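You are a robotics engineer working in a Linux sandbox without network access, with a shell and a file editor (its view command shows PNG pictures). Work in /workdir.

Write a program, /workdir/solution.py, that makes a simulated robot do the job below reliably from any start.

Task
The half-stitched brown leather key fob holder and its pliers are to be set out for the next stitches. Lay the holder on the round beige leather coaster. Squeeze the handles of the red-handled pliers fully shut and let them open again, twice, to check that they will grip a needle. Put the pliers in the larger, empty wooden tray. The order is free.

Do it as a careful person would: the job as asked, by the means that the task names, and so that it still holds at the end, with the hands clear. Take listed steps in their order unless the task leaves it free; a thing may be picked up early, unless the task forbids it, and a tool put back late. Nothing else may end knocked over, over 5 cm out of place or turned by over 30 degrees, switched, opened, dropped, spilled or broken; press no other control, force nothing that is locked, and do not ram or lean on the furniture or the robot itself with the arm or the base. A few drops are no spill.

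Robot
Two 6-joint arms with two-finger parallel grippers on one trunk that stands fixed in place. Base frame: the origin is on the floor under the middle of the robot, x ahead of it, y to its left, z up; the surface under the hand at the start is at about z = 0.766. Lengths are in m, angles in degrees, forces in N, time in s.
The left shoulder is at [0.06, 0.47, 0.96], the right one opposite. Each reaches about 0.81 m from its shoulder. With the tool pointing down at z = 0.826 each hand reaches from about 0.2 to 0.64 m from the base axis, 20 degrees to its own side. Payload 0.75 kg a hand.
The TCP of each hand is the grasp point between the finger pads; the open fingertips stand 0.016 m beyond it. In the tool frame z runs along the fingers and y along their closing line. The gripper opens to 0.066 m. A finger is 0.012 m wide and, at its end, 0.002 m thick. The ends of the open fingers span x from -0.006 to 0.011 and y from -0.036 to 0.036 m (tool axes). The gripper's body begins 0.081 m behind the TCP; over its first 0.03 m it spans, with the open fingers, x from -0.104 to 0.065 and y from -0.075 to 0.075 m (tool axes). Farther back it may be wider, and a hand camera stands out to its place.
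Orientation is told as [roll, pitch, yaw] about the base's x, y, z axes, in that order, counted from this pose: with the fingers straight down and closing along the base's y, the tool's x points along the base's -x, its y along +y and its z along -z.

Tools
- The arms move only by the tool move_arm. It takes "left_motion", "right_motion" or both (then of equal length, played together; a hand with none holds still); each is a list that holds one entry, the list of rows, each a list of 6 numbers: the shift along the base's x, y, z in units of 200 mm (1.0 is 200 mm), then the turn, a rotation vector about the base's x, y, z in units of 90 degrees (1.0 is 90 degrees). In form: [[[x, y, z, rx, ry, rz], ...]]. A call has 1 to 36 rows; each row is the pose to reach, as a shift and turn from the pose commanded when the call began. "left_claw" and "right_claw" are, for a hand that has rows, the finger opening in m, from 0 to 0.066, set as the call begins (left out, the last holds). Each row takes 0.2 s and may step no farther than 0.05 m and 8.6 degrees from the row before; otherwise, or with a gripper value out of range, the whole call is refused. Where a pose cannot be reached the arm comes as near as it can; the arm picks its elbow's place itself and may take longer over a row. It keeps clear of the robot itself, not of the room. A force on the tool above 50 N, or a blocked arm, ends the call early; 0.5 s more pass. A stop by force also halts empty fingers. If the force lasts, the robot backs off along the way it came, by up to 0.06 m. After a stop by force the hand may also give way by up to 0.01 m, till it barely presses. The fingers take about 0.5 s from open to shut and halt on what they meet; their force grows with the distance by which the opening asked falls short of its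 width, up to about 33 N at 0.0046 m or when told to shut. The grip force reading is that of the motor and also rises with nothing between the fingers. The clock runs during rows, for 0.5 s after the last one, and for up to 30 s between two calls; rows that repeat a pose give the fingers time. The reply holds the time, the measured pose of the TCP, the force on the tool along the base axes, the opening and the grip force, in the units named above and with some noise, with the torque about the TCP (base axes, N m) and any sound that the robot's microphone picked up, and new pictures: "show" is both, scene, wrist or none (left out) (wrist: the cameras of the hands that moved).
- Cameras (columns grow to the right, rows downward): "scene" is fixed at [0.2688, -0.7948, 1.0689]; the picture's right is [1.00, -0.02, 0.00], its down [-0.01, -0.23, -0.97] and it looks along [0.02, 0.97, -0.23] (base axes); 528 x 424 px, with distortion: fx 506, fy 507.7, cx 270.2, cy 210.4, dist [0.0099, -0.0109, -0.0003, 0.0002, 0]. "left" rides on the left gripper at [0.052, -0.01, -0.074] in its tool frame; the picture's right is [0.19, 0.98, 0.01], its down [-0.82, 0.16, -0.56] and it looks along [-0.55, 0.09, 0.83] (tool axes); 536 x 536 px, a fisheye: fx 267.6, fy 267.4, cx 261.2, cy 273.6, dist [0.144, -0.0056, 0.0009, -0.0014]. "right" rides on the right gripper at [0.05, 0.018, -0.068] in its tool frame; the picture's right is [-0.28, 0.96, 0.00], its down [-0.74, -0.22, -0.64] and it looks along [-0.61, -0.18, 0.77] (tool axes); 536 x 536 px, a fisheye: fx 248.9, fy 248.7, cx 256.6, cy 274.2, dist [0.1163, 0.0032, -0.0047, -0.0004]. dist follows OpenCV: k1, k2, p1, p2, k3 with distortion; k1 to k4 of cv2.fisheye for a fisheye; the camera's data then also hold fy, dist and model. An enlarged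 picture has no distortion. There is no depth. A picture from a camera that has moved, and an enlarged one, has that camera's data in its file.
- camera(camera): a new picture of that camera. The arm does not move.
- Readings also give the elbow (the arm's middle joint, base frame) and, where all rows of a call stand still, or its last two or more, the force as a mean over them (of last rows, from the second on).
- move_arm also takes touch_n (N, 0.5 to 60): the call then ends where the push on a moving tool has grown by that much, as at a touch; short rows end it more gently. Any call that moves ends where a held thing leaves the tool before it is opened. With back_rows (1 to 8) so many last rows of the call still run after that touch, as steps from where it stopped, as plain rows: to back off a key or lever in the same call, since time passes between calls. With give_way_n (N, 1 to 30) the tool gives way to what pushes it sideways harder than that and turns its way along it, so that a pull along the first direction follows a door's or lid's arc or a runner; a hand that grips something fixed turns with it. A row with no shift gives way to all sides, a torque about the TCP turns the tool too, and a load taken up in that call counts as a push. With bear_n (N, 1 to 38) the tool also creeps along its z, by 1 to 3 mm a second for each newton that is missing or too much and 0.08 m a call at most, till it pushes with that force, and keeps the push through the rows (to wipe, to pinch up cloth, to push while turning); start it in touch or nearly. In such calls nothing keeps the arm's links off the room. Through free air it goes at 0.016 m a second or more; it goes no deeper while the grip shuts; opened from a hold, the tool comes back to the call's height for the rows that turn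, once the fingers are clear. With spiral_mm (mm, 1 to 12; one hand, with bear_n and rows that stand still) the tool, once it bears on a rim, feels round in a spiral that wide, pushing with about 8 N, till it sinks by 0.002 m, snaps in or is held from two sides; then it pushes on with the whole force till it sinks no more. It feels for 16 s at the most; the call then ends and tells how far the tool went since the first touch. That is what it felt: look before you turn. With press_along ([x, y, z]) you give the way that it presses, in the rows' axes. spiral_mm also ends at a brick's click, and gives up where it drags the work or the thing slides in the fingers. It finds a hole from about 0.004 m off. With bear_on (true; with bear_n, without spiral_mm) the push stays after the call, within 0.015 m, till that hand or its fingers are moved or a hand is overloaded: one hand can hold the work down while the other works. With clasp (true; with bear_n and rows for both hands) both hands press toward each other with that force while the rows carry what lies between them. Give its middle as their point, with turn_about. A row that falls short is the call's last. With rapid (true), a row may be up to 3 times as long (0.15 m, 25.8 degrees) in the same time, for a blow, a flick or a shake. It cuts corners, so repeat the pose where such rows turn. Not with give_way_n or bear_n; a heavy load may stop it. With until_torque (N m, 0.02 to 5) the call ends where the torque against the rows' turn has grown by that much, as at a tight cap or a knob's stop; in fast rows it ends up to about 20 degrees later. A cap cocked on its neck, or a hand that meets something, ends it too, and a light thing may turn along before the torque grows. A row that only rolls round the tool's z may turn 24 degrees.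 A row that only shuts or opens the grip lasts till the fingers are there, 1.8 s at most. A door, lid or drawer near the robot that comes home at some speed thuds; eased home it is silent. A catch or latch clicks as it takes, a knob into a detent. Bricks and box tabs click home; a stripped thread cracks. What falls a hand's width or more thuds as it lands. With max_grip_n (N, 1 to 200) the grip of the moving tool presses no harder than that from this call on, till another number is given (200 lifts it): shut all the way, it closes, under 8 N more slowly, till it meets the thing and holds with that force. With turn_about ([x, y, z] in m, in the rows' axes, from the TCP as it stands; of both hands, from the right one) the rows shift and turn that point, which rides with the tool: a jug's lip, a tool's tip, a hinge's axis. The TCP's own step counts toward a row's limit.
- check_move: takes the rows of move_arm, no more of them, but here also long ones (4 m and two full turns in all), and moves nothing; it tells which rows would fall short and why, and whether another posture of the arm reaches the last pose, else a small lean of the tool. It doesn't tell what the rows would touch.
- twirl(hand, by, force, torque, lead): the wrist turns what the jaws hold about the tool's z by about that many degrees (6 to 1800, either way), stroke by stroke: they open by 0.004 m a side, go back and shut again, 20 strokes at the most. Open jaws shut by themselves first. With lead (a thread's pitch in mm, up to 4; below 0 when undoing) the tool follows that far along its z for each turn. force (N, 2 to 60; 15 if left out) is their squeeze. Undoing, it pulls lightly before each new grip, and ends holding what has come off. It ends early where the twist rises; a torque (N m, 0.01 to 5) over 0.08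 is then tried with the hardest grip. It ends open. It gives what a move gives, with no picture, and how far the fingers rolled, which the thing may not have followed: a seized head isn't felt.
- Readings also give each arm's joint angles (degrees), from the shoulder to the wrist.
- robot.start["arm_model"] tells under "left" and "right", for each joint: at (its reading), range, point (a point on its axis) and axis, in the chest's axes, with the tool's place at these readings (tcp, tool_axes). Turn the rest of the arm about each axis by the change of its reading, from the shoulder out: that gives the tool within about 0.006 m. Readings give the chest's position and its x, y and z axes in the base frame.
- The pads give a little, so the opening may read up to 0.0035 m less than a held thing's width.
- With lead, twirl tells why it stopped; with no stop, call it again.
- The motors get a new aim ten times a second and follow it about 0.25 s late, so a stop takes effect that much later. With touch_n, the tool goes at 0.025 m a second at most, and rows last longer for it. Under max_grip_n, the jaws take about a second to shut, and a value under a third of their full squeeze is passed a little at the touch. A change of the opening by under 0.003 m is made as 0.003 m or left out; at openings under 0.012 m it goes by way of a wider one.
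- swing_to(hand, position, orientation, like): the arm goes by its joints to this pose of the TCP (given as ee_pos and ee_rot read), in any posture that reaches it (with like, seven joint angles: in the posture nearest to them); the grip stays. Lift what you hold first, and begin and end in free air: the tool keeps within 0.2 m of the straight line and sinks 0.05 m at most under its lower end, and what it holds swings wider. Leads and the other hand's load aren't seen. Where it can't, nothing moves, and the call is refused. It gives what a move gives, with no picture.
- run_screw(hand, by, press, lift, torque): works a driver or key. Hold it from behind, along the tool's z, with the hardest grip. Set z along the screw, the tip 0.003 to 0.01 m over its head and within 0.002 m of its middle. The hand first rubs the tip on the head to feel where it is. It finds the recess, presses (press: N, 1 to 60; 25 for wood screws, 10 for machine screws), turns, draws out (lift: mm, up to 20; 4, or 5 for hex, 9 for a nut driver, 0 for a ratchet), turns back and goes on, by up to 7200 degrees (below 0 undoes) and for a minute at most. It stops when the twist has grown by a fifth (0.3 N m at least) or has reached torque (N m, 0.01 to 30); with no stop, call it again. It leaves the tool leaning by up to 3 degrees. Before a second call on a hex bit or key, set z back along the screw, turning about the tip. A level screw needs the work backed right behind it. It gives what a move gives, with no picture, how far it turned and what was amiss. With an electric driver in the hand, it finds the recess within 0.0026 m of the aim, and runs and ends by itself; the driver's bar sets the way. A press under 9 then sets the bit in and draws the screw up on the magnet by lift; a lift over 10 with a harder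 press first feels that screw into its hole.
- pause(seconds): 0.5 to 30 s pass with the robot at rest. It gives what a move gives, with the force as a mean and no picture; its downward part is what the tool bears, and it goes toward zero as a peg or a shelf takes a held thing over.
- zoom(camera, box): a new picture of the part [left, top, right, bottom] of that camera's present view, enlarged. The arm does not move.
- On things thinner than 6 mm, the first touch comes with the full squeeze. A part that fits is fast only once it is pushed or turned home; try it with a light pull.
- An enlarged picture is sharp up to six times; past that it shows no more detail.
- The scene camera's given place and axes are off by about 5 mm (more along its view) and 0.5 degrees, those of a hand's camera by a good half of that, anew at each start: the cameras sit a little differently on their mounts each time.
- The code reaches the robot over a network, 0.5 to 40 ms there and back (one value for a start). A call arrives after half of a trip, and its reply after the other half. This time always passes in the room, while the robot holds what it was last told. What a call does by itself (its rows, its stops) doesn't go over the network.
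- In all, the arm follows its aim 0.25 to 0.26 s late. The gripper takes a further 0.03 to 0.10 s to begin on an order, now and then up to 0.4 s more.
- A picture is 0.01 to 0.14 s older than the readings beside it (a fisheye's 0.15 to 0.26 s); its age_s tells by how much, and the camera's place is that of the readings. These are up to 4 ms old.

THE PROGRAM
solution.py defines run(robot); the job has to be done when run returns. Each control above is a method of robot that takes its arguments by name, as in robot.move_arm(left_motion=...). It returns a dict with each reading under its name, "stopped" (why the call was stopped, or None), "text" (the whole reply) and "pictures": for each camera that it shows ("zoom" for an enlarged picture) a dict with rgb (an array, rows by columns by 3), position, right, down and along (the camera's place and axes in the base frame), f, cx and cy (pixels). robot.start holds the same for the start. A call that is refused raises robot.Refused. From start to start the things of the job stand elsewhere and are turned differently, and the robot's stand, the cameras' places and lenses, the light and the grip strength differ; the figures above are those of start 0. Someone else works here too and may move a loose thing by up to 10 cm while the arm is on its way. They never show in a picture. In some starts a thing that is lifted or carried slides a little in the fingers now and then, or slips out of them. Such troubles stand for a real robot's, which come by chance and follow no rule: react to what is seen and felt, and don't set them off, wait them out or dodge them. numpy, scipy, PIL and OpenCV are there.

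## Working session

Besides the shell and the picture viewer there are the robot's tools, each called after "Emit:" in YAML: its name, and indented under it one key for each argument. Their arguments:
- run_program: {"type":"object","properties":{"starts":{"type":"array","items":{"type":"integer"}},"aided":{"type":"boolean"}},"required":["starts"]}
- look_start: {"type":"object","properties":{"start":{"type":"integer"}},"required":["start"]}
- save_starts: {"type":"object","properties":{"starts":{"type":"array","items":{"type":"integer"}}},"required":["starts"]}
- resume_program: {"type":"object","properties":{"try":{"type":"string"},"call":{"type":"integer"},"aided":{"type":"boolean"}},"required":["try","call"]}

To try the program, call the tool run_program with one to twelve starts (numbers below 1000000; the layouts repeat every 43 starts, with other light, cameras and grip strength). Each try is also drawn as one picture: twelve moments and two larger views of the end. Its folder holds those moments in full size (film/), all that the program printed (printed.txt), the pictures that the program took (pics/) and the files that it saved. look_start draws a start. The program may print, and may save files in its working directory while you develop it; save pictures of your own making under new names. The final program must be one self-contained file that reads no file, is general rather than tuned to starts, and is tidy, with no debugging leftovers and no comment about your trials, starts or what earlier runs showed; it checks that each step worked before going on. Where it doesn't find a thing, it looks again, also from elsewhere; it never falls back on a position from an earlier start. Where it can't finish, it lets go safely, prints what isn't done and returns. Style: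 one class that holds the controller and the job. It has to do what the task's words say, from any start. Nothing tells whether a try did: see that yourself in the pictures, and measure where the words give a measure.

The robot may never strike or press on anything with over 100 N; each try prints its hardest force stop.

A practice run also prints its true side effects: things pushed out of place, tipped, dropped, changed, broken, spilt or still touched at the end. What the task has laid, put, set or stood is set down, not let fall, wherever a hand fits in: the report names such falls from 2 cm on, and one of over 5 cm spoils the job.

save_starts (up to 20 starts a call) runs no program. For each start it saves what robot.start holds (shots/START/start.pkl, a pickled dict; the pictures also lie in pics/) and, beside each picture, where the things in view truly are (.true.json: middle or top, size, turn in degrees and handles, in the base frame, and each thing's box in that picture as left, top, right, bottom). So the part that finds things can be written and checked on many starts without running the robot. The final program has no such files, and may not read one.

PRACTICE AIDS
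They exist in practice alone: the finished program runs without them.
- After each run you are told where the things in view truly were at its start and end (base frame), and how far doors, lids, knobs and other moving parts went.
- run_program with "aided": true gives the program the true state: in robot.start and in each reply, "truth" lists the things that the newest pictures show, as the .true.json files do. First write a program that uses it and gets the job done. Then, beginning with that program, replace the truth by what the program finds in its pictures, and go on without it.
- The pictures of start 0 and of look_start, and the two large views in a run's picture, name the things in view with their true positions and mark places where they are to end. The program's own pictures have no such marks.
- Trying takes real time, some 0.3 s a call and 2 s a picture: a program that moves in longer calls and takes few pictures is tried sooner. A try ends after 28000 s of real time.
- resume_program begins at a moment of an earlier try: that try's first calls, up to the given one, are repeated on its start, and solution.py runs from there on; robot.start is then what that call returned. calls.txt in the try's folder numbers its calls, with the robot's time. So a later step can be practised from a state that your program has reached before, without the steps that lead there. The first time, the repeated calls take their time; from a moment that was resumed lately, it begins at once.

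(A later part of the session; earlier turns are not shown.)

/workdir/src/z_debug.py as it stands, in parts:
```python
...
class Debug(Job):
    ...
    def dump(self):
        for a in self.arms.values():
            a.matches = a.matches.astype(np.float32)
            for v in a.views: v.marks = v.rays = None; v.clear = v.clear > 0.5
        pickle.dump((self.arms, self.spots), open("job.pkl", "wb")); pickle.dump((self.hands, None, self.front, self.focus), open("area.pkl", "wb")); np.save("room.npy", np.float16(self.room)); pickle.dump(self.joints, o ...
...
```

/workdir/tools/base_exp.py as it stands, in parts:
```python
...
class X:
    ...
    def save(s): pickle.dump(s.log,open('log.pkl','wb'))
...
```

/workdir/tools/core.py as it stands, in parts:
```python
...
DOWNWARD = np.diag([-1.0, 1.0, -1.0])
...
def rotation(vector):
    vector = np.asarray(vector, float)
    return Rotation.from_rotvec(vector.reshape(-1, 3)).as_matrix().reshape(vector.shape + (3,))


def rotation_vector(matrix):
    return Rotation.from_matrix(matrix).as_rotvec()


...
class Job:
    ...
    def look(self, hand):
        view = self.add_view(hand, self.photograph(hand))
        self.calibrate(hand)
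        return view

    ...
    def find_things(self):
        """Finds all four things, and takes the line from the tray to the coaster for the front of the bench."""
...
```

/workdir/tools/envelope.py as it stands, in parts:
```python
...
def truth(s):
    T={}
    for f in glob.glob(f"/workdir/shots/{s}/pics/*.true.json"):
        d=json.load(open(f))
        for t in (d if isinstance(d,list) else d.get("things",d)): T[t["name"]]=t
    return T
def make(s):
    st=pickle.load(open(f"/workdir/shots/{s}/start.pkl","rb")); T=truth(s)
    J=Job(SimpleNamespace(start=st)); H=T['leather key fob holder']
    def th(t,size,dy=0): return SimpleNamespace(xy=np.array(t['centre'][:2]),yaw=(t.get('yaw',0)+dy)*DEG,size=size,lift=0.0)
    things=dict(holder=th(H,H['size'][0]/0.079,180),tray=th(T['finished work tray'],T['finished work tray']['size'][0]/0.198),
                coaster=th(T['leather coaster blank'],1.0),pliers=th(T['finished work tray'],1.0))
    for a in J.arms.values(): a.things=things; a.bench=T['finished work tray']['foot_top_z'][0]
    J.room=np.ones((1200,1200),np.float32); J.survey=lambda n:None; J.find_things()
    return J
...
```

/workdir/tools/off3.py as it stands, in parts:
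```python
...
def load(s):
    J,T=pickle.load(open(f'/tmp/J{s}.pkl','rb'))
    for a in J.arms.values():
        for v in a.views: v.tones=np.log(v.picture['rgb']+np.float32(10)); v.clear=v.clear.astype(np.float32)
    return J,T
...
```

View /workdir/runs/040_start8611/film.png

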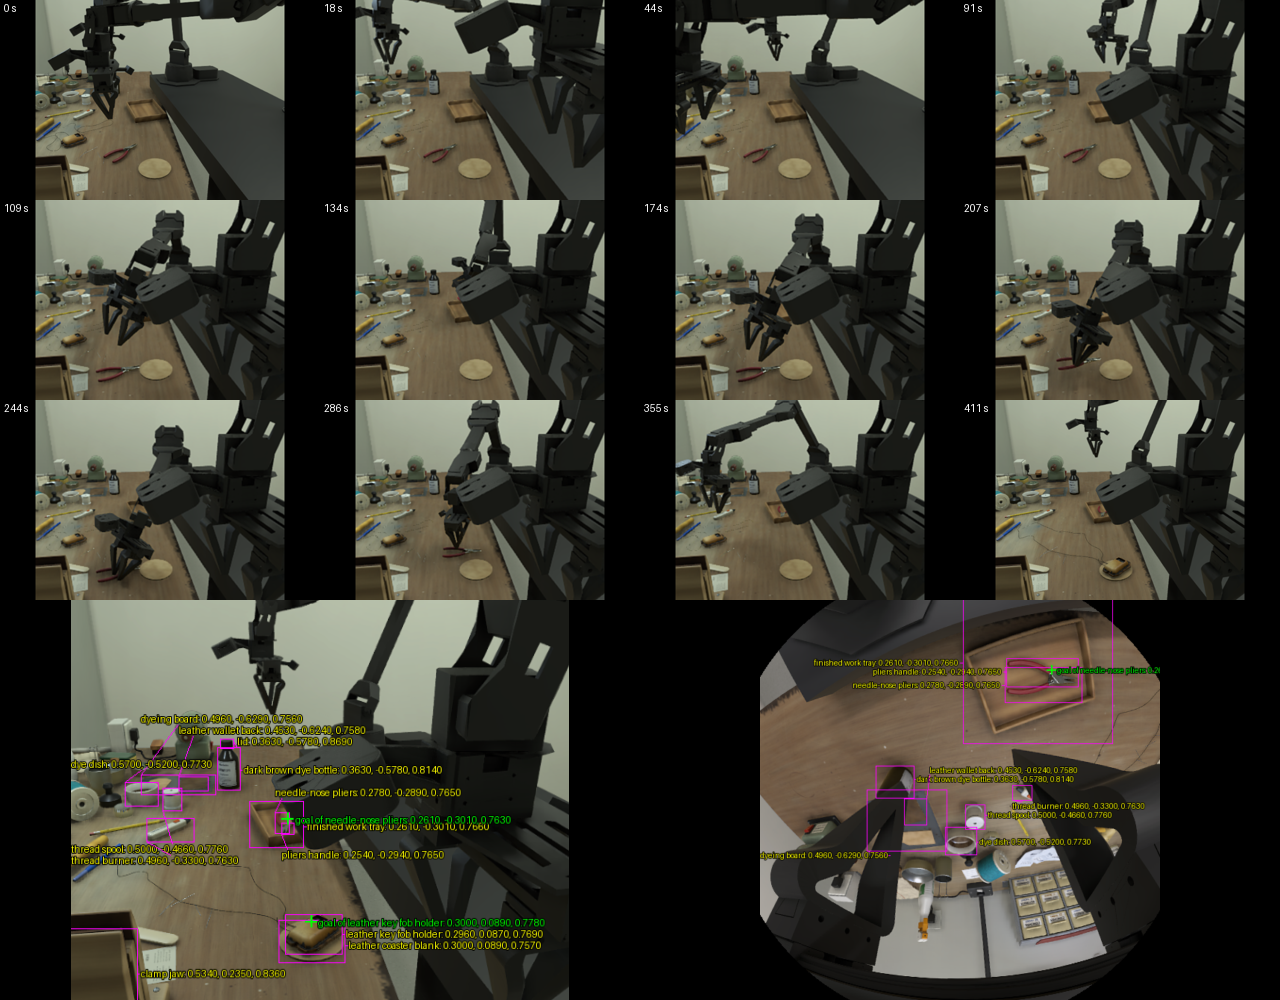

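```bash
cd /workdir && ls runs/040_start8611/pics | grep png | tr '\n' ' '; cat src/z_debug.py; cat build.sh; ls tools
```

```text
000_left.png 000_right.png 000_scene.png 008_right.png 010_right.png 013_right.png 015_right.png 018_right.png 020_right.png 026_left.png 029_left.png 032_left.png 034_left.png 037_left.png 039_left.png 045_right.png 049_right.png 051_right.png 055_right.png 058_right.png 060_right.png 073_right.png 089_right.png 092_right.png 095_right.png 097_right.png 109_right.png 124_right.png 128_right.png 130_right.png 132_right.png 148_right.png 152_right.png 154_right.png 156_right.png 158_right.png 168_right.png 179_right.png 183_right.png 185_right.png 187_right.png 194_right.png 197_right.png 202_right.png 205_right.png 207_right.png 209_right.png 225_right.png 229_right.png 232_right.png 234_right.png 

# ==== development harness ====
import pickle, time, traceback
np.set_printoptions(suppress=True, precision=1, linewidth=220)
def mm(v): return np.round(np.asarray(v) * 1000, 1)
def th(t): return f"xy {mm(t.xy)} yaw {wrap(t.yaw)/DEG:.1f} size {t.size:.3f} lift {mm(t.lift)}" + (f" score {t.score:.2f}/{t.support/max(t.seen,0.01):.2f} seen {t.seen:.2f}" if hasattr(t, "score") else "")
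class Debug(Job):
    def say(self, *a):
        print(f"[{self.n} t{self.state['time']:.0f}]", *a, file=self.log, flush=True)
    def __init__(self, robot):
        self.log = open("log.txt", "w"); self.n = 0; self.spots = []; self.joints = []; self.last = []; self.path = None
        super().__init__(robot)
    def tell(self, r, tag):
        T = {t["name"]: t for t in r.get("truth") or []}
        o = [f"{k[:6]} {mm(T[k]['centre'])} y{T[k].get('yaw')} t{T[k].get('tilt')}" for k in ("needle-nose pliers", "leather key fob holder") if k in T]
        if T: self.say("  TRUE", tag, *o, "joint", T.get("pliers handle", {}).get("now"))
    def rows_along(self, hand, path):
        self.path = path; return super().rows_along(hand, path)
    def command(self, hand, rows, **o):
        self.n += 1; path, self.path = self.path, None
        before = (self.reading(hand), self.lead(hand))
        try: r = super().command(hand, rows, **o)
        except RuntimeError as e:
            self.say("STOP", e, len(rows), "F", self.state[hand + "_contact_force"], "open", mm(self.state[hand + "_opening"]), "tip", mm(self.pose(hand)[0])); raise
        if path is not None:
            frames = rotation(path[:, 5:] * UP) @ rotation(at_height(path[:, 3:5], 0.0)) @ DOWNWARD
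            self.joints.append(dict(n=self.n, hand=hand, rows=rows, want=self.to_reading(hand, path[:, :3], frames), before=before, after=(self.reading(hand), self.lead(hand)),
                                    load=self.arms[hand].load and self.arms[hand].load.name, z=path[-1, 2] - (self.arms[hand].bench or 0)))
        if self.arms[hand].load: self.tell(r, "held")
        return r
    def move(self, hand, tip, axes, *a, **k):
        super().move(hand, tip, axes, *a, **k)
        p, r = self.pose(hand); b = self.arms[hand].bench or 0
        self.say("  move", hand, mm(tip - b * UP), "err", mm(p - tip), rotation_vector(r @ axes.T) / DEG, "F", self.state[hand + "_contact_force"], "open", mm(self.state[hand + "_opening"]), "str", mm(self.posture(hand, *self.reading(hand)).stretch))
    def grip(self, hand, opening, *a, **k):
        if opening and self.state[hand + "_grip_force"] > 3 and PEEK and 0: self.tell(self.robot.camera(camera=hand), "before opening"); self.n += 1
        r = super().grip(hand, opening, *a, **k)
        self.say("grip", hand, mm(opening), "->", mm(r), self.state[hand + "_grip_force"], "tip", mm(self.pose(hand)[0] - (self.arms[hand].bench or 0) * UP))
        if opening == 0 and PEEK: self.tell(self.robot.camera(camera=hand), "shut"); self.n += 1
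        return r
    def calibrate(self, hand):
        super().calibrate(hand); a = self.arms[hand]
        self.say("  cal", hand, len(a.matches), a.errors / DEG, mm(a.bench or 0), "mount", mm(a.mount))
    def fit(self, *a, **k):
        t = super().fit(*a, **k); self.last.append(t); return t
    def keep(self, name, views, ok, L, tag):
        self.say(tag if ok else "MISS", name, views[0].hand, len(views), th(L[0]), [round(float(t.score), 2) for t in L[1:]])
        arm = self.arms[views[0].hand]
        self.spots.append(dict(n=self.n, name=name, ok=ok, thing=L[0], hand=views[0].hand, views=[[id(w) for w in arm.views].index(id(v)) for v in views], errors=arm.errors, bench=arm.bench))
    def spot(self, name, view):
        self.last = []; r = super().spot(name, view)
        if len(self.last) == 1: self.keep(name, [view], r, self.last, "same")
        self.last = []
        return r
    def fits(self, name, views, *a, **k):
        if len(self.last) == 1: self.say("  not confirmed", name, th(self.last[0]))
        self.last = []; r = super().fits(name, views, *a, **k)
        self.keep(name, views, bool(r), sorted(self.last, key=lambda t: -t.score), "see"); self.last = []
        return r
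    def choose(self, *a, **k):
        p = super().choose(*a, **k)
        self.say("plan", p.grip.name, p.hand, np.r_[mm([p.grasp.x, p.grasp.y]), np.r_[p.grasp.yaw, p.grasp.skew, p.grasp.pitch, p.grasp.roll] / DEG].round(), round(p.cost, 2), p.targets.__name__, th(p.place)); return p
    def route(self, hand, place):
        r = super().route(hand, place); self.say("route", mm(r[0]), r[1]); return r
    def check_tray(self, hand):
        self.last = []
        try: super().check_tray(hand)
        finally: self.keep("tray", [self.arms[hand].views[-1]], True, self.last, "check"); self.last = []
    def let_go(self):
        self.say("TROUBLE", str(__import__("sys").exc_info()[1])[:90]); super().let_go()
    def touch_down(self, hand, *a, **k):
        r = super().touch_down(hand, *a, **k); self.say("touch", mm(r)); return r
    def dump(self):
        for a in self.arms.values():
            a.matches = a.matches.astype(np.float32)
            for v in a.views: v.marks = v.rays = None; v.clear = v.clear > 0.5
        pickle.dump((self.arms, self.spots), open("job.pkl", "wb")); pickle.dump((self.hands, None, self.front, self.focus), open("area.pkl", "wb")); np.save("room.npy", np.float16(self.room)); pickle.dump(self.joints, open("joints.pkl", "wb"))
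def run(robot):
    global PEEK, print
    import builtins
    print = lambda *a, **k: builtins.print(*([a[0], "slip"] if len(a) > 1 and "left the tool" in str(a[1]) and not k else a), **k)
    PEEK = "truth" in robot.start
    job = Debug(robot); t = time.process_time()
    try: job.run()
    except Exception: print(traceback.format_exc()[-700:])
    print("calls", job.n, "cpu", round(time.process_time() - t), "MB", __import__("resource").getrusage(0).ru_maxrss // 1024); job.dump()
#!/bin/bash
cd /workdir
cat src/a_head.py src/b_shapes.py src/c_sense.py src/d_move.py src/e_job.py > tools/core.py
if [ "$1" = final ]; then cp tools/core.py solution.py; else cat tools/core.py src/z_debug.py > solution.py; fi
python3 -m py_compile solution.py && wc -l solution.py
alts.py
ba.py
ba2.py
base_exp.py
coasters.py
col.py
core.py
dbg.py
ed.py
envelope.py
fing.py
fric.py
fric2.py
fric3.py
geo.py
held.py
leadchk.py
margins.py
margins2.py
memory.py
mos.py
needles.py
off1.py
off2.py
off3.py
off4.py
off5.py
offplan.py
offroute.py
reach.py
roots.py
shape.py
shape2.py
shape3.py
sheet.py
stands.py
stands2.py
truth.py
tune.py
zooms.py
```

```bash
cd /workdir && python3 -c "
from PIL import Image
ims=[Image.open(f'runs/040_start8611/pics/{n}_right.png').convert('RGB') for n in ('073','109','168')]
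W=Image.new('RGB',(sum(i.width for i in ims),ims[0].height))
x=0
for i in ims: W.paste(i,(x,0)); x+=i.width
W.save('/tmp/tray_checks_8611.png')"; grep -h " check tray" runs/0[23]*/log.txt | awk '{for(i=1;i<=NF;i++) if($i=="score") print $(i+1), $(i+3)}' | awk -F'[/ ]' '{print $2, $3}' | sort -n | head -20 | tr '\n' ';'; grep -h " check tray" runs/0[23]*/log.txt | wc -l
```

```text
0.11 0.26;0.22 0.27;0.34 0.54;0.37 0.46;0.81 0.41;0.83 0.33;0.83 0.36;0.84 0.30;0.86 0.24;0.86 0.35;0.86 0.40;0.86 0.55;0.87 0.31;0.88 0.24;0.88 0.39;0.88 0.40;0.88 0.44;0.88 0.53;0.88 0.54;0.89 0.21;43
```

View /tmp/tray_checks_8611.png

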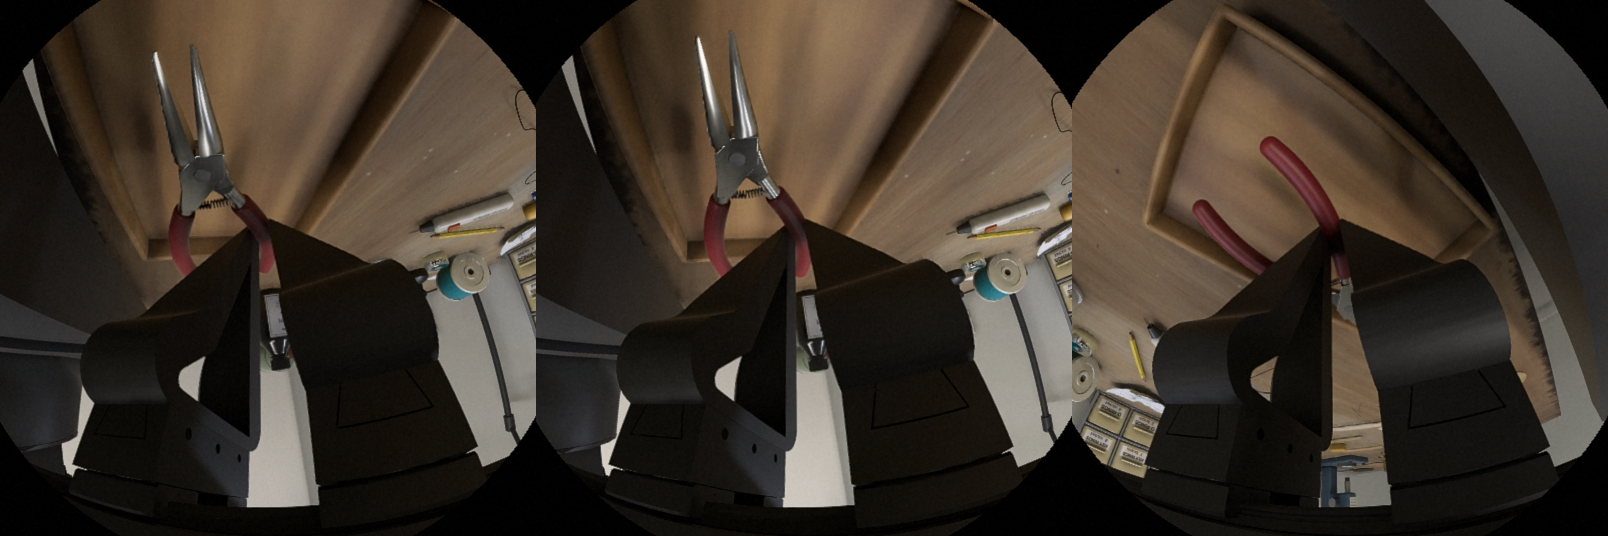

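```bash
cd /workdir && cp -r src src_v5 && grep " check tray" runs/0[23]*/log.txt | awk '{for(i=1;i<=NF;i++) if($i=="score") {split($(i+1),a,"/"); if (a[2]<0.6) print}}'; ./build.sh
```

```text
runs/021_start10/log.txt:[49 t117] check tray right 1 xy [ 425.4 -354.6] yaw 96.3 size 1.033 lift 0.0 score 0.25/0.37 seen 0.46 []
runs/021_start12/log.txt:[52 t126] check tray right 1 xy [ 396. -212.] yaw 102.3 size 1.084 lift 0.0 score 0.04/0.11 seen 0.26 []
runs/021_start18/log.txt:[52 t126] check tray right 1 xy [ 315.3 -200.9] yaw 105.6 size 0.981 lift 0.0 score 0.09/0.22 seen 0.27 []
runs/027_start63/log.txt:[68 t151] check tray right 1 xy [ 365.6 -106.1] yaw 110.9 size 0.938 lift 0.0 score 0.26/0.34 seen 0.54 []
1359 solution.py
```

Emit:
run_program:
  starts: [8611]
  aided: true

```text
start 8611: the program ran to its end; ended at 854 s after 450 calls; force stops 0; side effects: none; picture: runs/041_start8611/film.png
truly, at the start (base frame, m): leather key fob holder middle [0.527, -0.12, 0.766], turned -153.0 degrees; leather coaster blank middle [0.301, 0.081, 0.757], turned -103.0 degrees; pliers handle middle [0.391, -0.024, 0.76], turned to 11.0 degrees (shut 11.0, open 0.0); needle-nose pliers middle [0.37, -0.012, 0.759], turned -138.0 degrees; finished work tray middle [0.256, -0.305, 0.766], turned -85.0 degrees; clamp screw middle [0.525, 0.163, 0.834], turned to 0.0 degrees (shut 0.0, open 720.0); opened needle packet middle [0.508, 0.093, 0.756], its own corners [[0.476, 0.125, 0.755], [0.478, 0.058, 0.755], [0.54, 0.06, 0.755], [0.538, 0.127, 0.755]], 100% lying open; broken needle point middle [0.449, -0.023, 0.756], turned -76.0 degrees; clamp jaw middle [0.534, 0.235, 0.836], slid to 0.0 (shut 0.0, open 0.007); bone folder middle [0.537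, 0.017, 0.758], turned -31.0 degrees; spare harness needle middle [0.473, -0.055, 0.756], turned -141.0 degrees; waxed thread middle [0.483, -0.208, 0.758]; thread burner button middle [0.487, -0.339, 0.771], slid to -0.0 (shut 0.0, open 0.002); thread burner middle [0.496, -0.33, 0.763], turned -136.0 degrees; leather offcut middle [0.596, 0.197, 0.756], turned -64.0 degrees; glue spatula middle [0.653, 0.049, 0.758], turned -21.0 degrees
truly, at the end (base frame, m): leather key fob holder middle [0.3, 0.078, 0.769], turned -143.0 degrees; leather coaster blank middle [0.302, 0.08, 0.757], turned -103.0 degrees; pliers handle middle [0.253, -0.295, 0.765], turned to 11.0 degrees (shut 11.0, open 0.0); needle-nose pliers middle [0.277, -0.291, 0.765], turned 80.0 degrees; finished work tray middle [0.259, -0.302, 0.766], turned -85.0 degrees; lid middle [0.363, -0.578, 0.869], turned 147.0 degrees; dark brown dye bottle middle [0.363, -0.578, 0.814], turned 147.0 degrees; thread spool middle [0.5, -0.466, 0.776], turned -89.0 degrees; thread burner button middle [0.487, -0.339, 0.771], slid to -0.0 (shut 0.0, open 0.002); leather offcut middle [0.491, 0.312, 0.756], turned 48.0 degrees; thread burner middle [0.496, -0.33, 0.763], turned -136.0 degrees; clamp jaw middle [0.534, 0.235, 0.836], slid to 0.0 (shut 0.0, open 0.007); leather wallet back middle [0.453, -0.624, 0.758], turned -92.0 degrees; dyeing board middle [0.496, -0.629, 0.756], turned -96.0 degrees; dye dish middle [0.57, -0.52, 0.773], turned -96.0 degrees; leather offcut middle [0.578, 0.318, 0.756], turned -52.0 degrees
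truly, parts that move: pliers handle turns from 11 (shut) to 0 (open) degrees: 11 at the start, -0 to 11 on the way, 11 at the end; clamp screw turns from 0 (shut) to 720 (open) degrees: 0 at the start, 0 to 0 on the way, 0 at the end; clamp jaw slides from 0 (shut) to 7 (open) mm: 0 at the start, 0 to 0 on the way, 0 at the end; thread burner button slides from 0 (shut) to 2 (open) mm: -0 at the start, -0 to -0 on the way, -0 at the end; car key fob lock button slides from 0 (shut) to 1 (open) mm: -0 at the start, -0 to -0 on the way, -0 at the end; car key fob unlock button slides from 0 (shut) to 1 (open) mm: -0 at the start, -0 to -0 on the way, -0 at the end; red key loop rivet slides from 0 (shut) to 2 (open) mm: 0 at the start, 0 to 0 on the way, 0 at the end
Trouble: the tray is no longer where it was
Trouble: the tray is no longer where it was
Trouble: the tray is no longer where it was
Trouble: the tray is no longer where it was
Trouble: slip
Trouble: the tray is no longer where it was
Trouble: the tray is no longer where it was
Trouble: slip
Trouble: the tray is no longer where it was
Trouble: the tray is no longer where it was
Trouble: slip
calls 450 cpu 84 MB 345
```

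```bash
cd /workdir && grep -E "tray right|plan|TROUBLE|route" runs/041_start8611/log.txt | cut -c1-170 | head -60; cat tools/dbg.py | head -40
```

```text
[32 t58] see tray right 6 xy [ 248.1 -291.5] yaw 96.0 size 0.969 lift 0.0 score 0.66/0.66 seen 1.00 [0.53, 0.47, 0.47]
[32 t58] plan pliers right [-40.  18. 164.   0.   5.   0.] 1.23 in_tray xy [ 246.  -320.5] yaw -94.0 size 0.966 lift 0.0
[35 t93] same tray right 1 xy [ 242.8 -293.5] yaw 96.2 size 0.960 lift 0.0 score 0.76/0.76 seen 0.88 []
[35 t93] plan pliers right [-40. -18. 196.   0.   0.   0.] 1.68 in_tray xy [ 215.1 -269.2] yaw 116.2 size 0.966 lift 0.0
[38 t100] plan pliers right [-40. -18. 196.   0.   0.   0.] 1.66 in_tray xy [ 215.1 -269.2] yaw 116.2 size 0.966 lift 0.0
[50 t115] route [ 75. -60.] True
[54 t127] check tray right 1 xy [ 245.6 -293.9] yaw 96.3 size 0.926 lift 0.0 score 0.24/0.35 seen 0.48 []
[54 t127] TROUBLE the tray is no longer where it was
[56 t129] route [-75. -60.] True
[65 t149] plan pliers right [-40. -18. 196.   0.   0.   0.] 1.67 in_tray xy [ 215.1 -269.2] yaw 116.2 size 0.966 lift 0.0
[68 t156] same tray right 1 xy [ 242.7 -293.8] yaw 96.1 size 0.953 lift 0.0 score 0.74/0.74 seen 0.90 []
[68 t156] plan pliers right [-40. -18. 196.   0.   0.   0.] 1.74 in_tray xy [ 215.  -269.3] yaw 116.1 size 0.966 lift 0.0
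[71 t162] plan pliers right [-40. -18. 196.   0.   0.   0.] 1.73 in_tray xy [ 215.  -269.3] yaw 116.1 size 0.966 lift 0.0
[83 t178] route [ 75. -60.] True
[87 t190] check tray right 1 xy [ 245.8 -293.5] yaw 96.3 size 0.923 lift 0.0 score 0.26/0.37 seen 0.50 []
[87 t190] TROUBLE the tray is no longer where it was
[89 t192] route [-75. -60.] True
[98 t212] plan pliers right [-40. -18. 196.   0.   0.   0.] 1.75 in_tray xy [ 215.  -269.3] yaw 116.1 size 0.966 lift 0.0
[101 t218] same tray right 1 xy [ 243.  -294.1] yaw 96.0 size 0.953 lift 0.0 score 0.77/0.77 seen 0.88 []
[101 t218] plan pliers right [-40. -18. 196.   0.   0.   0.] 1.74 in_tray xy [ 215.4 -269.6] yaw 116.0 size 0.966 lift 0.0
[104 t225] plan pliers right [-40. -18. 196.   0.   0.   0.] 1.74 in_tray xy [ 215.4 -269.6] yaw 116.0 size 0.966 lift 0.0
[114 t238] route [ 75. -60.] True
[118 t250] check tray right 1 xy [ 245.4 -292.6] yaw 95.8 size 0.919 lift 0.0 score 0.23/0.32 seen 0.49 []
[118 t250] TROUBLE the tray is no longer where it was
[120 t252] route [-75. -60.] True
[131 t274] plan pliers right [-40. -18. 196.   0.   0.   0.] 1.76 in_tray xy [ 215.4 -269.6] yaw 116.0 size 0.966 lift 0.0
[134 t281] same tray right 1 xy [ 242.4 -294.4] yaw 95.8 size 0.952 lift 0.0 score 0.76/0.76 seen 0.88 []
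[134 t281] plan pliers right [-40. -18. 196.   0.   0.   0.] 1.8 in_tray xy [ 214.9 -269.9] yaw 115.8 size 0.966 lift 0.0
[137 t288] plan pliers right [-40. -18. 196.   0.   0.   0.] 1.78 in_tray xy [ 214.9 -269.9] yaw 115.8 size 0.966 lift 0.0
[149 t303] route [ 75. -60.] True
[153 t315] check tray right 1 xy [ 246.1 -294.1] yaw 96.6 size 0.926 lift 0.0 score 0.23/0.35 seen 0.45 []
[153 t315] TROUBLE the tray is no longer where it was
[155 t317] route [-75. -60.] True
[164 t337] plan pliers right [-40. -18. 196.   0.   0.   0.] 1.8 in_tray xy [ 214.9 -269.9] yaw 115.8 size 0.966 lift 0.0
[167 t343] same tray right 1 xy [ 242.9 -294.3] yaw 96.0 size 0.954 lift 0.0 score 0.75/0.75 seen 0.90 []
[167 t343] plan pliers right [-40. -18. 196.   0.   0.   0.] 1.76 in_tray xy [ 215.2 -269.8] yaw 116.0 size 0.966 lift 0.0
[170 t350] plan pliers right [-40. -18. 196.   0.   0.   0.] 1.77 in_tray xy [ 215.2 -269.8] yaw 116.0 size 0.966 lift 0.0
[180 t364] route [ 75. -60.] True
[182 t369] TROUBLE the right hand was stopped: stopped in row 11 (right hand): the held thing left the tool; 
[187 t375] plan pliers right [-40. -18. 196.   0.  -5.   0.] 1.59 in_tray xy [ 215.2 -269.8] yaw 116.0 size 0.966 lift 0.0
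[190 t381] same tray right 1 xy [ 242.7 -294.1] yaw 96.0 size 0.952 lift 0.0 score 0.76/0.76 seen 0.88 []
[190 t381] plan pliers right [-40. -18. 196.   0.  -5.   0.] 1.61 in_tray xy [ 215.  -269.6] yaw 116.0 size 0.966 lift 0.0
[196 t392] plan pliers right [-40. -18. 196.   0.   0.   0.] 1.67 in_tray xy [ 215.  -269.6] yaw 116.0 size 0.966 lift 0.0
[199 t397] plan pliers right [-40. -18. 196.   0.   0.   0.] 1.65 in_tray xy [ 215.  -269.6] yaw 116.0 size 0.966 lift 0.0
[209 t411] route [105. -60.] True
[213 t422] check tray right 1 xy [ 246.6 -294. ] yaw 96.9 size 0.928 lift 0.0 score 0.25/0.37 seen 0.47 []
[213 t422] TROUBLE the tray is no longer where it was
[215 t424] route [-30.  15.] True
[224 t445] plan pliers right [-40. -18. 196.   0.   0.   0.] 1.66 in_tray xy [ 215.  -269.6] yaw 116.0 size 0.966 lift 0.0
[227 t451] same tray right 1 xy [ 243.1 -294.6] yaw 96.2 size 0.950 lift 0.0 score 0.77/0.77 seen 0.88 []
[227 t451] plan pliers right [-40. -18. 196.   0.   0.   0.] 1.66 in_tray xy [ 215.4 -270.2] yaw 116.2 size 0.966 lift 0.0
[230 t458] plan pliers right [-40. -18. 196.   0.   0.   0.] 1.66 in_tray xy [ 215.4 -270.2] yaw 116.2 size 0.966 lift 0.0
[240 t471] route [105. -60.] True
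[244 t483] check tray right 1 xy [ 245.8 -292.3] yaw 95.9 size 0.916 lift 0.0 score 0.23/0.34 seen 0.47 []
[244 t483] TROUBLE the tray is no longer where it was
[246 t485] route [-30.   0.] True
[255 t505] plan pliers right [-40. -18. 196.   0.   0.   0.] 1.67 in_tray xy [ 215.4 -270.2] yaw 116.2 size 0.966 lift 0.0
[258 t512] same tray right 1 xy [ 242.7 -294.8] yaw 96.2 size 0.949 lift 0.0 score 0.77/0.77 seen 0.88 []
[258 t512] plan pliers right [-40. -18. 196.   0.   0.   0.] 1.68 in_tray xy [ 215.  -270.4] yaw 116.2 size 0.966 lift 0.0
[261 t518] plan pliers right [-40. -18. 196.   0.   0.   0.] 1.68 in_tray xy [ 215.  -270.4] yaw 116.2 size 0.966 lift 0.0
import sys,pickle; sys.path.insert(0,'/workdir/tools')
from off3 import *
def loadrun(d):
    arms,spots=pickle.load(open(f'/workdir/runs/{d}/job.pkl','rb')); J=Job.__new__(Job); J.arms=arms
    for a in arms.values():
        for v in a.views: v.clear=np.pad(v.clear[1:-1,1:-1],1).astype(np.uint8)
    return J,spots
def show(J,sp,half=None,px=400,thing=None):
    a=J.arms[sp['hand']]; a.errors=sp['errors']; a.bench=sp['bench']; t=thing or sp['thing']; sh=SHAPES[sp['name']]; V=[a.views[k] for k in sp['views']]
    half=half or {'tray':0.15,'pliers':0.11}.get(sp['name'],0.08); step=2*half/px; part=sh.layers[0]
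    im=mosaic(J,V,t.xy,half,step,t.lift+part.z*t.size); im=(255*(im/255.)**0.7).astype(np.uint8)
    overlay(im,t.size*turned(part.edges[:,:2],t.yaw),half,step,(0,255,0) if sp['ok'] else (0,128,255))
    return im,f"{sp['n']} {sp['name']} {sp['hand']} n{len(V)} {t.score:.2f} s{t.size:.2f}"
if __name__=='__main__':
    name=sys.argv[1]; ims=[]
    for d in sys.argv[2:]:
        d,*n=d.split(':'); J,S=loadrun(d)
        for sp in S:
            if name in(sp['name'],'all') and (not n or str(sp['n']) in n[0].split(',')):
                im,l=show(J,sp); ims.append((im,d+' '+l))
    sheet(ims,'/workdir/view/a.png',4,(400,400))
```

```bash
cd /workdir && OMP_NUM_THREADS=1 python3 tools/dbg.py tray 041_start8611:32,35,54 027_start63:68 021_start10:49 021_start12:52 021_start18:52 2>&1 | tail -3; grep -E " tray (right|left)|TROUBLE" runs/027_start63/log.txt | cut -c1-150 | head; grep -n "check_tray" -A6 runs/021_start10/solution.py | tail -12; grep -n "check_tray" -A6 runs/027_start63/solution.py | tail -8
```

```text
[44 t81] see tray left 12 xy [377.3 -99.7] yaw 109.5 size 0.994 lift 0.0 score 0.78/0.78 seen 1.00 [0.54, 0.52, 0.51]
[44 t81] see tray right 6 xy [365.  -99.2] yaw 110.9 size 1.025 lift 0.0 score 0.68/0.68 seen 1.00 [0.64, 0.53, 0.5]
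[47 t116] see tray right 1 xy [370.  -99.8] yaw 110.3 size 0.891 lift 0.0 score 0.87/0.87 seen 0.83 [0.63, 0.62, 0.46]
[68 t151] check tray right 1 xy [ 365.6 -106.1] yaw 110.9 size 0.938 lift 0.0 score 0.26/0.34 seen 0.54 []
[68 t151] TROUBLE the tray is no longer where it was
[84 t180] see tray right 1 xy [ 385.5 -186. ] yaw 111.2 size 0.893 lift 0.0 score 0.90/0.90 seen 1.00 [0.9, 0.9, 0.59]
[101 t211] check tray right 1 xy [ 386.2 -185. ] yaw 111.5 size 0.887 lift 0.0 score 0.67/0.86 seen 0.55 []
[114 t234] same tray right 1 xy [ 386.2 -188.3] yaw 111.2 size 0.885 lift 0.0 score 0.90/0.90 seen 0.83 []
[171 t330] same tray right 1 xy [ 385.7 -187.9] yaw 111.1 size 0.884 lift 0.0 score 0.90/0.90 seen 0.88 []
1138-            self.set_down_by[name] = hand
1139-
--
1286:    def check_tray(self, hand):
1287-        self.last = []
1288:        try: super().check_tray(hand)
1289-        finally: self.keep("tray", [self.arms[hand].views[-1]], True, self.last, "check"); self.last = []
1290-    def let_go(self):
1291-        self.say("TROUBLE", str(__import__("sys").exc_info()[1])[:90]); super().let_go()
1292-    def touch_down(self, hand, *a, **k):
1293-        r = super().touch_down(hand, *a, **k); self.say("touch", mm(r)); return r
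1294-    def dump(self):
1320-        self.last = []
1321:        try: super().check_tray(hand)
1322-        finally: self.keep("tray", [self.arms[hand].views[-1]], True, self.last, "check"); self.last = []
1323-    def let_go(self):
1324-        self.say("TROUBLE", str(__import__("sys").exc_info()[1])[:90]); super().let_go()
1325-    def touch_down(self, hand, *a, **k):
1326-        r = super().touch_down(hand, *a, **k); self.say("touch", mm(r)); return r
1327-    def dump(self):
```

View /workdir/view/a.png

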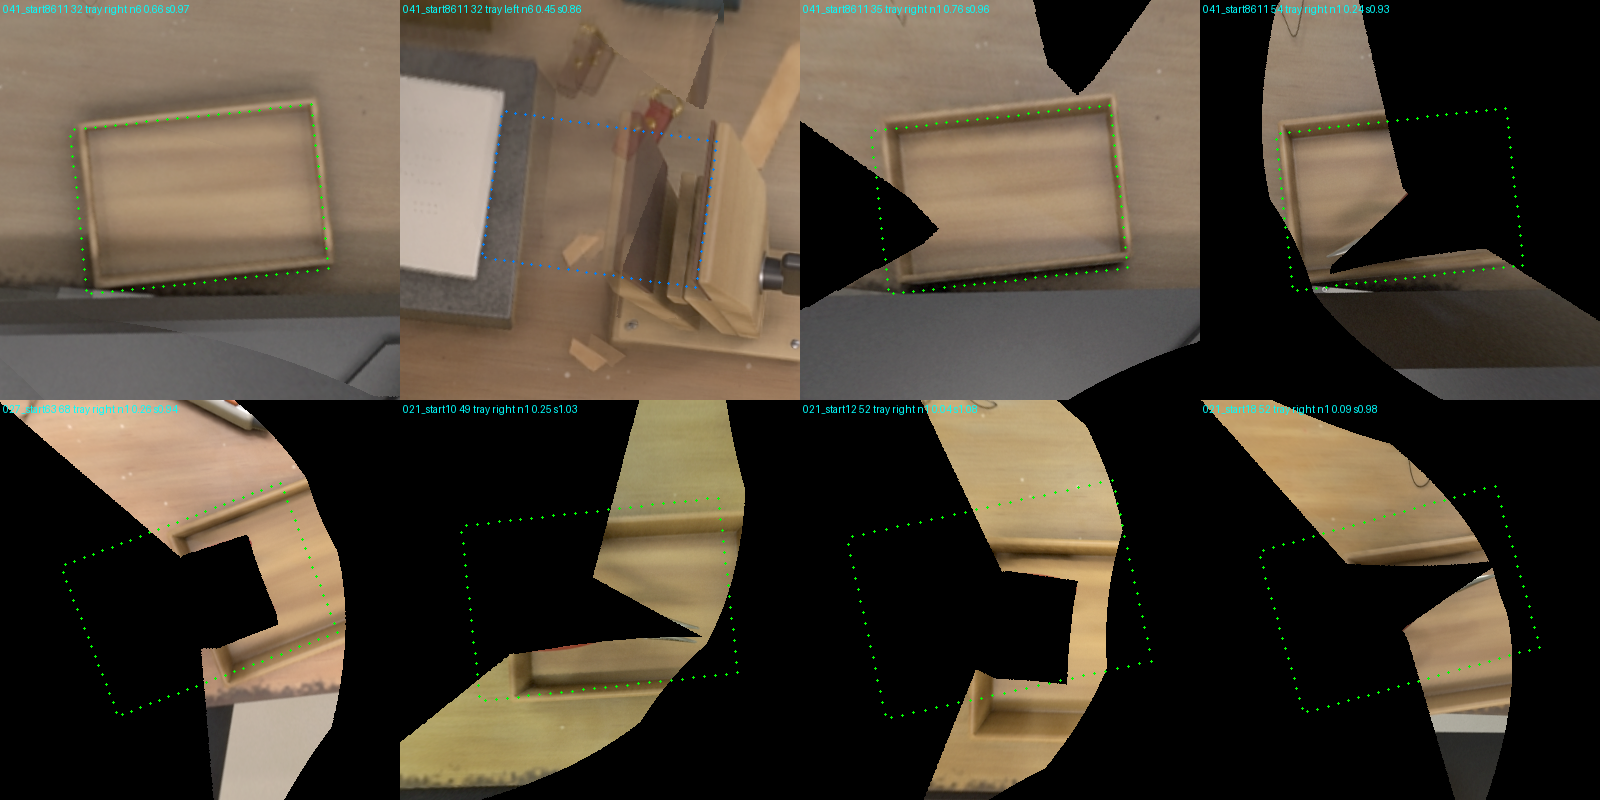

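```bash
cd /workdir && ls -d runs/*/job.pkl | wc -l && ls -d runs/*/job.pkl | cut -d/ -f2 | cut -d_ -f1 | uniq -c | tr '\n' ' ' && cat tools/off3.py | head -50; ls shots | wc -l; ls runs/036_start4300/pics | head -8; cat runs/036_start4300/pics/008_*.json | head -c 900
```

```text
68
      2 004       1 005       4 006       3 007       4 008       6 009       8 010       6 019       6 020       3 021       2 025       6 026       6 027       1 029       5 032       2 033       2 034       1 041 import sys,time,pickle; sys.path.insert(0,'/workdir/tools')
from off1 import *
def load(s):
    J,T=pickle.load(open(f'/tmp/J{s}.pkl','rb'))
    for a in J.arms.values():
        for v in a.views: v.tones=np.log(v.picture['rgb']+np.float32(10)); v.clear=v.clear.astype(np.float32)
    return J,T
def patch(J,v,xy,yaw,size,z,half=0.055,step=0.0004):
    arm=J.arms[v.hand]; (p,),(a,)=J.cameras(v.hand,[v],arm.errors)
    plane=xy+size*turned(grid((0,0),half,step),yaw); r=at_height(plane,arm.bench+z*size)-p
    im=sample(v.picture['rgb'],to_pixels(v.picture,r@a))
    d=p-at_height(xy,arm.bench); 
    return np.ascontiguousarray(im[::-1,::-1]),turned(d[:2],-yaw)/d[2],d[2]
def overlay(im,edges,half=0.055,step=0.0004,col=(0,255,0)):
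    for e in edges:
        i,j=(half-e[:2])/step-1; cv2.circle(im,(int(round(j)),int(round(i))),1,col,-1)
if __name__=='__main__':
  ims=[]
  for s in sys.argv[1:]:
    J,T=load(s); xy,yaw,sz=truth_of(T,'holder')
    for h in SIDE:
        arm=J.arms[h]
        f=J.find('holder',arm.views[:6],xy,0.04)[0]
        P=[(patch(J,v,f.xy,yaw,sz,0.0225),k) for k,v in enumerate(arm.views)]
        P=sorted([p for p in P if p[0][0].mean()>30],key=lambda p:length(p[0][1]))[:3]
        for (im,sl,z),k in P:
            im=(255*(im/255.)**0.6).astype(np.uint8)
            ims.append((im,f'{s}{h}{k} {sl} {z:.2f}'))
  sheet(ims,'view/a.png',6,(275,275))
40
000_left.json
000_left.png
000_right.json
000_right.png
000_scene.json
000_scene.png
006_left.json
006_left.png
{"position": [0.4086, 0.3515, 1.1026], "right": [-0.2709, 0.9622, -0.0282], "down": [0.7478, 0.2288, 0.6232], "along": [0.6061, 0.1478, -0.7816], "f": 250.4, "cx": 275.4, "cy": 262.9, "fy": 250.2, "dist": [0.1372, 0.009, 0.0005, -0.0011], "model": "fisheye", "age_s": 0.226}
```

Emit:
save_starts:
  starts: [4342,4331,4300,4304,4307,4310,4313,4314,4315,4316,4317,4318,4319,4320,4321,4322,4323,4324,4325,4326]

```text
shots/4342: start.pkl, pics/000_scene.true.json, pics/000_right.true.json, pics/000_left.true.json
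shots/4331: start.pkl, pics/000_scene.true.json, pics/000_right.true.json, pics/000_left.true.json
shots/4300: start.pkl, pics/000_scene.true.json, pics/000_right.true.json, pics/000_left.true.json
shots/4304: start.pkl, pics/000_scene.true.json, pics/000_right.true.json, pics/000_left.true.json
shots/4307: start.pkl, pics/000_scene.true.json, pics/000_right.true.json, pics/000_left.true.json
shots/4310: start.pkl, pics/000_scene.true.json, pics/000_right.true.json, pics/000_left.true.json
shots/4313: start.pkl, pics/000_scene.true.json, pics/000_right.true.json, pics/000_left.true.json
shots/4314: start.pkl, pics/000_scene.true.json, pics/000_right.true.json, pics/000_left.true.json
shots/4315: start.pkl, pics/000_scene.true.json, pics/000_right.true.json, pics/000_left.true.json
shots/4316: start.pkl, pics/000_scene.true.json, pics/000_right.true.json, pics/000_left.true.json
shots/4317: start.pkl, pics/000_scene.true.json, pics/000_right.true.json, pics/000_left.true.json
shots/4318: start.pkl, pics/000_scene.true.json, pics/000_right.true.json, pics/000_left.true.json
shots/4319: start.pkl, pics/000_scene.true.json, pics/000_right.true.json, pics/000_left.true.json
shots/4320: start.pkl, pics/000_scene.true.json, pics/000_right.true.json, pics/000_left.true.json
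shots/4321: start.pkl, pics/000_scene.true.json, pics/000_right.true.json, pics/000_left.true.json
shots/4322: start.pkl, pics/000_scene.true.json, pics/000_right.true.json, pics/000_left.true.json
shots/4323: start.pkl, pics/000_scene.true.json, pics/000_right.true.json, pics/000_left.true.json
shots/4324: start.pkl, pics/000_scene.true.json, pics/000_right.true.json, pics/000_left.true.json
shots/4325: start.pkl, pics/000_scene.true.json, pics/000_right.true.json, pics/000_left.true.json
shots/4326: start.pkl, pics/000_scene.true.json, pics/000_right.true.json, pics/000_left.true.json
```

Emit:
save_starts:
  starts: [4327,4328,4329,4330,4332,4333,4334,4335,4336,4337,4338,4339,4340,4341,8601,8602,8603,8605,8606,8608]

```text
shots/4327: start.pkl, pics/000_scene.true.json, pics/000_right.true.json, pics/000_left.true.json
shots/4328: start.pkl, pics/000_scene.true.json, pics/000_right.true.json, pics/000_left.true.json
shots/4329: start.pkl, pics/000_scene.true.json, pics/000_right.true.json, pics/000_left.true.json
shots/4330: start.pkl, pics/000_scene.true.json, pics/000_right.true.json, pics/000_left.true.json
shots/4332: start.pkl, pics/000_scene.true.json, pics/000_right.true.json, pics/000_left.true.json
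shots/4333: start.pkl, pics/000_scene.true.json, pics/000_right.true.json, pics/000_left.true.json
shots/4334: start.pkl, pics/000_scene.true.json, pics/000_right.true.json, pics/000_left.true.json
shots/4335: start.pkl, pics/000_scene.true.json, pics/000_right.true.json, pics/000_left.true.json
shots/4336: start.pkl, pics/000_scene.true.json, pics/000_right.true.json, pics/000_left.true.json
shots/4337: start.pkl, pics/000_scene.true.json, pics/000_right.true.json, pics/000_left.true.json
shots/4338: start.pkl, pics/000_scene.true.json, pics/000_right.true.json, pics/000_left.true.json
shots/4339: start.pkl, pics/000_scene.true.json, pics/000_right.true.json, pics/000_left.true.json
shots/4340: start.pkl, pics/000_scene.true.json, pics/000_right.true.json, pics/000_left.true.json
shots/4341: start.pkl, pics/000_scene.true.json, pics/000_right.true.json, pics/000_left.true.json
shots/8601: start.pkl, pics/000_scene.true.json, pics/000_right.true.json, pics/000_left.true.json
shots/8602: start.pkl, pics/000_scene.true.json, pics/000_right.true.json, pics/000_left.true.json
shots/8603: start.pkl, pics/000_scene.true.json, pics/000_right.true.json, pics/000_left.true.json
shots/8605: start.pkl, pics/000_scene.true.json, pics/000_right.true.json, pics/000_left.true.json
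shots/8606: start.pkl, pics/000_scene.true.json, pics/000_right.true.json, pics/000_left.true.json
shots/8608: start.pkl, pics/000_scene.true.json, pics/000_right.true.json, pics/000_left.true.json
```

Emit:
save_starts:
  starts: [8609,8611,8612,40,41,4301,4302,4303,4305,4306,4308,4309,4311,4312]

```text
shots/8609: start.pkl, pics/000_scene.true.json, pics/000_right.true.json, pics/000_left.true.json
shots/8611: start.pkl, pics/000_scene.true.json, pics/000_right.true.json, pics/000_left.true.json
shots/8612: start.pkl, pics/000_scene.true.json, pics/000_right.true.json, pics/000_left.true.json
shots/40: start.pkl, pics/000_scene.true.json, pics/000_right.true.json, pics/000_left.true.json
shots/41: start.pkl, pics/000_scene.true.json, pics/000_right.true.json, pics/000_left.true.json
shots/4301: start.pkl, pics/000_scene.true.json, pics/000_right.true.json, pics/000_left.true.json
shots/4302: start.pkl, pics/000_scene.true.json, pics/000_right.true.json, pics/000_left.true.json
shots/4303: start.pkl, pics/000_scene.true.json, pics/000_right.true.json, pics/000_left.true.json
shots/4305: start.pkl, pics/000_scene.true.json, pics/000_right.true.json, pics/000_left.true.json
shots/4306: start.pkl, pics/000_scene.true.json, pics/000_right.true.json, pics/000_left.true.json
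shots/4308: start.pkl, pics/000_scene.true.json, pics/000_right.true.json, pics/000_left.true.json
shots/4309: start.pkl, pics/000_scene.true.json, pics/000_right.true.json, pics/000_left.true.json
shots/4311: start.pkl, pics/000_scene.true.json, pics/000_right.true.json, pics/000_left.true.json
shots/4312: start.pkl, pics/000_scene.true.json, pics/000_right.true.json, pics/000_left.true.json
```

```bash
cd /workdir && cat > tools/replay.py <<'EOF'
import sys,pickle,json,glob,os; sys.path.insert(0,'/workdir/tools')
from core import *
from PIL import Image
class Replay(Job):
    def __init__(self, d):
        s=d.split('start')[1]
        super().__init__(SimpleNamespace(start=pickle.load(open(f'/workdir/shots/{s}/start.pkl','rb')),Refused=KeyError))
        self.queue=[f for f in sorted(glob.glob(f'/workdir/runs/{d}/pics/*.png')) if '/000_' not in f]
        self.mount0={h:(a.mount.copy(),a.mount_axes.copy()) for h,a in self.arms.items()}
        self.truth={t['name']:t for f in glob.glob(f'/workdir/shots/{s}/pics/*.true.json') for t in (lambda j: j if isinstance(j,list) else j['things'])(json.load(open(f)))}
    def travel(self,*a): pass
    def park(self,*a): pass
    def photograph(self,hand):
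        f=self.queue.pop(0); assert hand in f,(hand,f)
        p=json.load(open(f[:-3]+'json')); p['rgb']=np.array(Image.open(f).convert('RGB'))
        cam=rotation(rotation_vector(np.array([p[k] for k in('right','down','along')]).T)); m,ma=self.mount0[hand]
        axes=cam@ma.T; tcp=p['position']-axes@m
        return {'pictures':{hand:p},hand+'_ee_pos':tcp,hand+'_ee_rot':Rotation.from_matrix(axes@DOWNWARD).as_euler('xyz',degrees=True),hand+'_opening':0.066}
if __name__=='__main__':
    os.makedirs('/tmp/rp',exist_ok=True)
    for d in sys.argv[1:]:
        try:
            J=Replay(d); J.find_things()
            hand='left' if 'left' in J.queue[0] else 'right'
            J.look(hand)
            for a in J.arms.values():
                a.matches=None
                for v in a.views: v.marks=v.rays=None
            pickle.dump((J.arms,J.hands,J.focus,hand,J.truth),open(f'/tmp/rp/{d}.pkl','wb'))
        except Exception as e: print(d,'ERR',repr(e),flush=True)
EOF
L=$(ls -d runs/03[5-9]_* runs/040_* | cut -d/ -f2 | grep -v start42$); echo $L | wc -w
time (echo $L | OMP_NUM_THREADS=1 xargs -n 27 -P 2 timeout 2000 python3 tools/replay.py); ls /tmp/rp | wc -l
```

```text
54
Still running in the background as job /tmp/bash_jobs.1000/afe52a9bd18f (pid 12116).
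```

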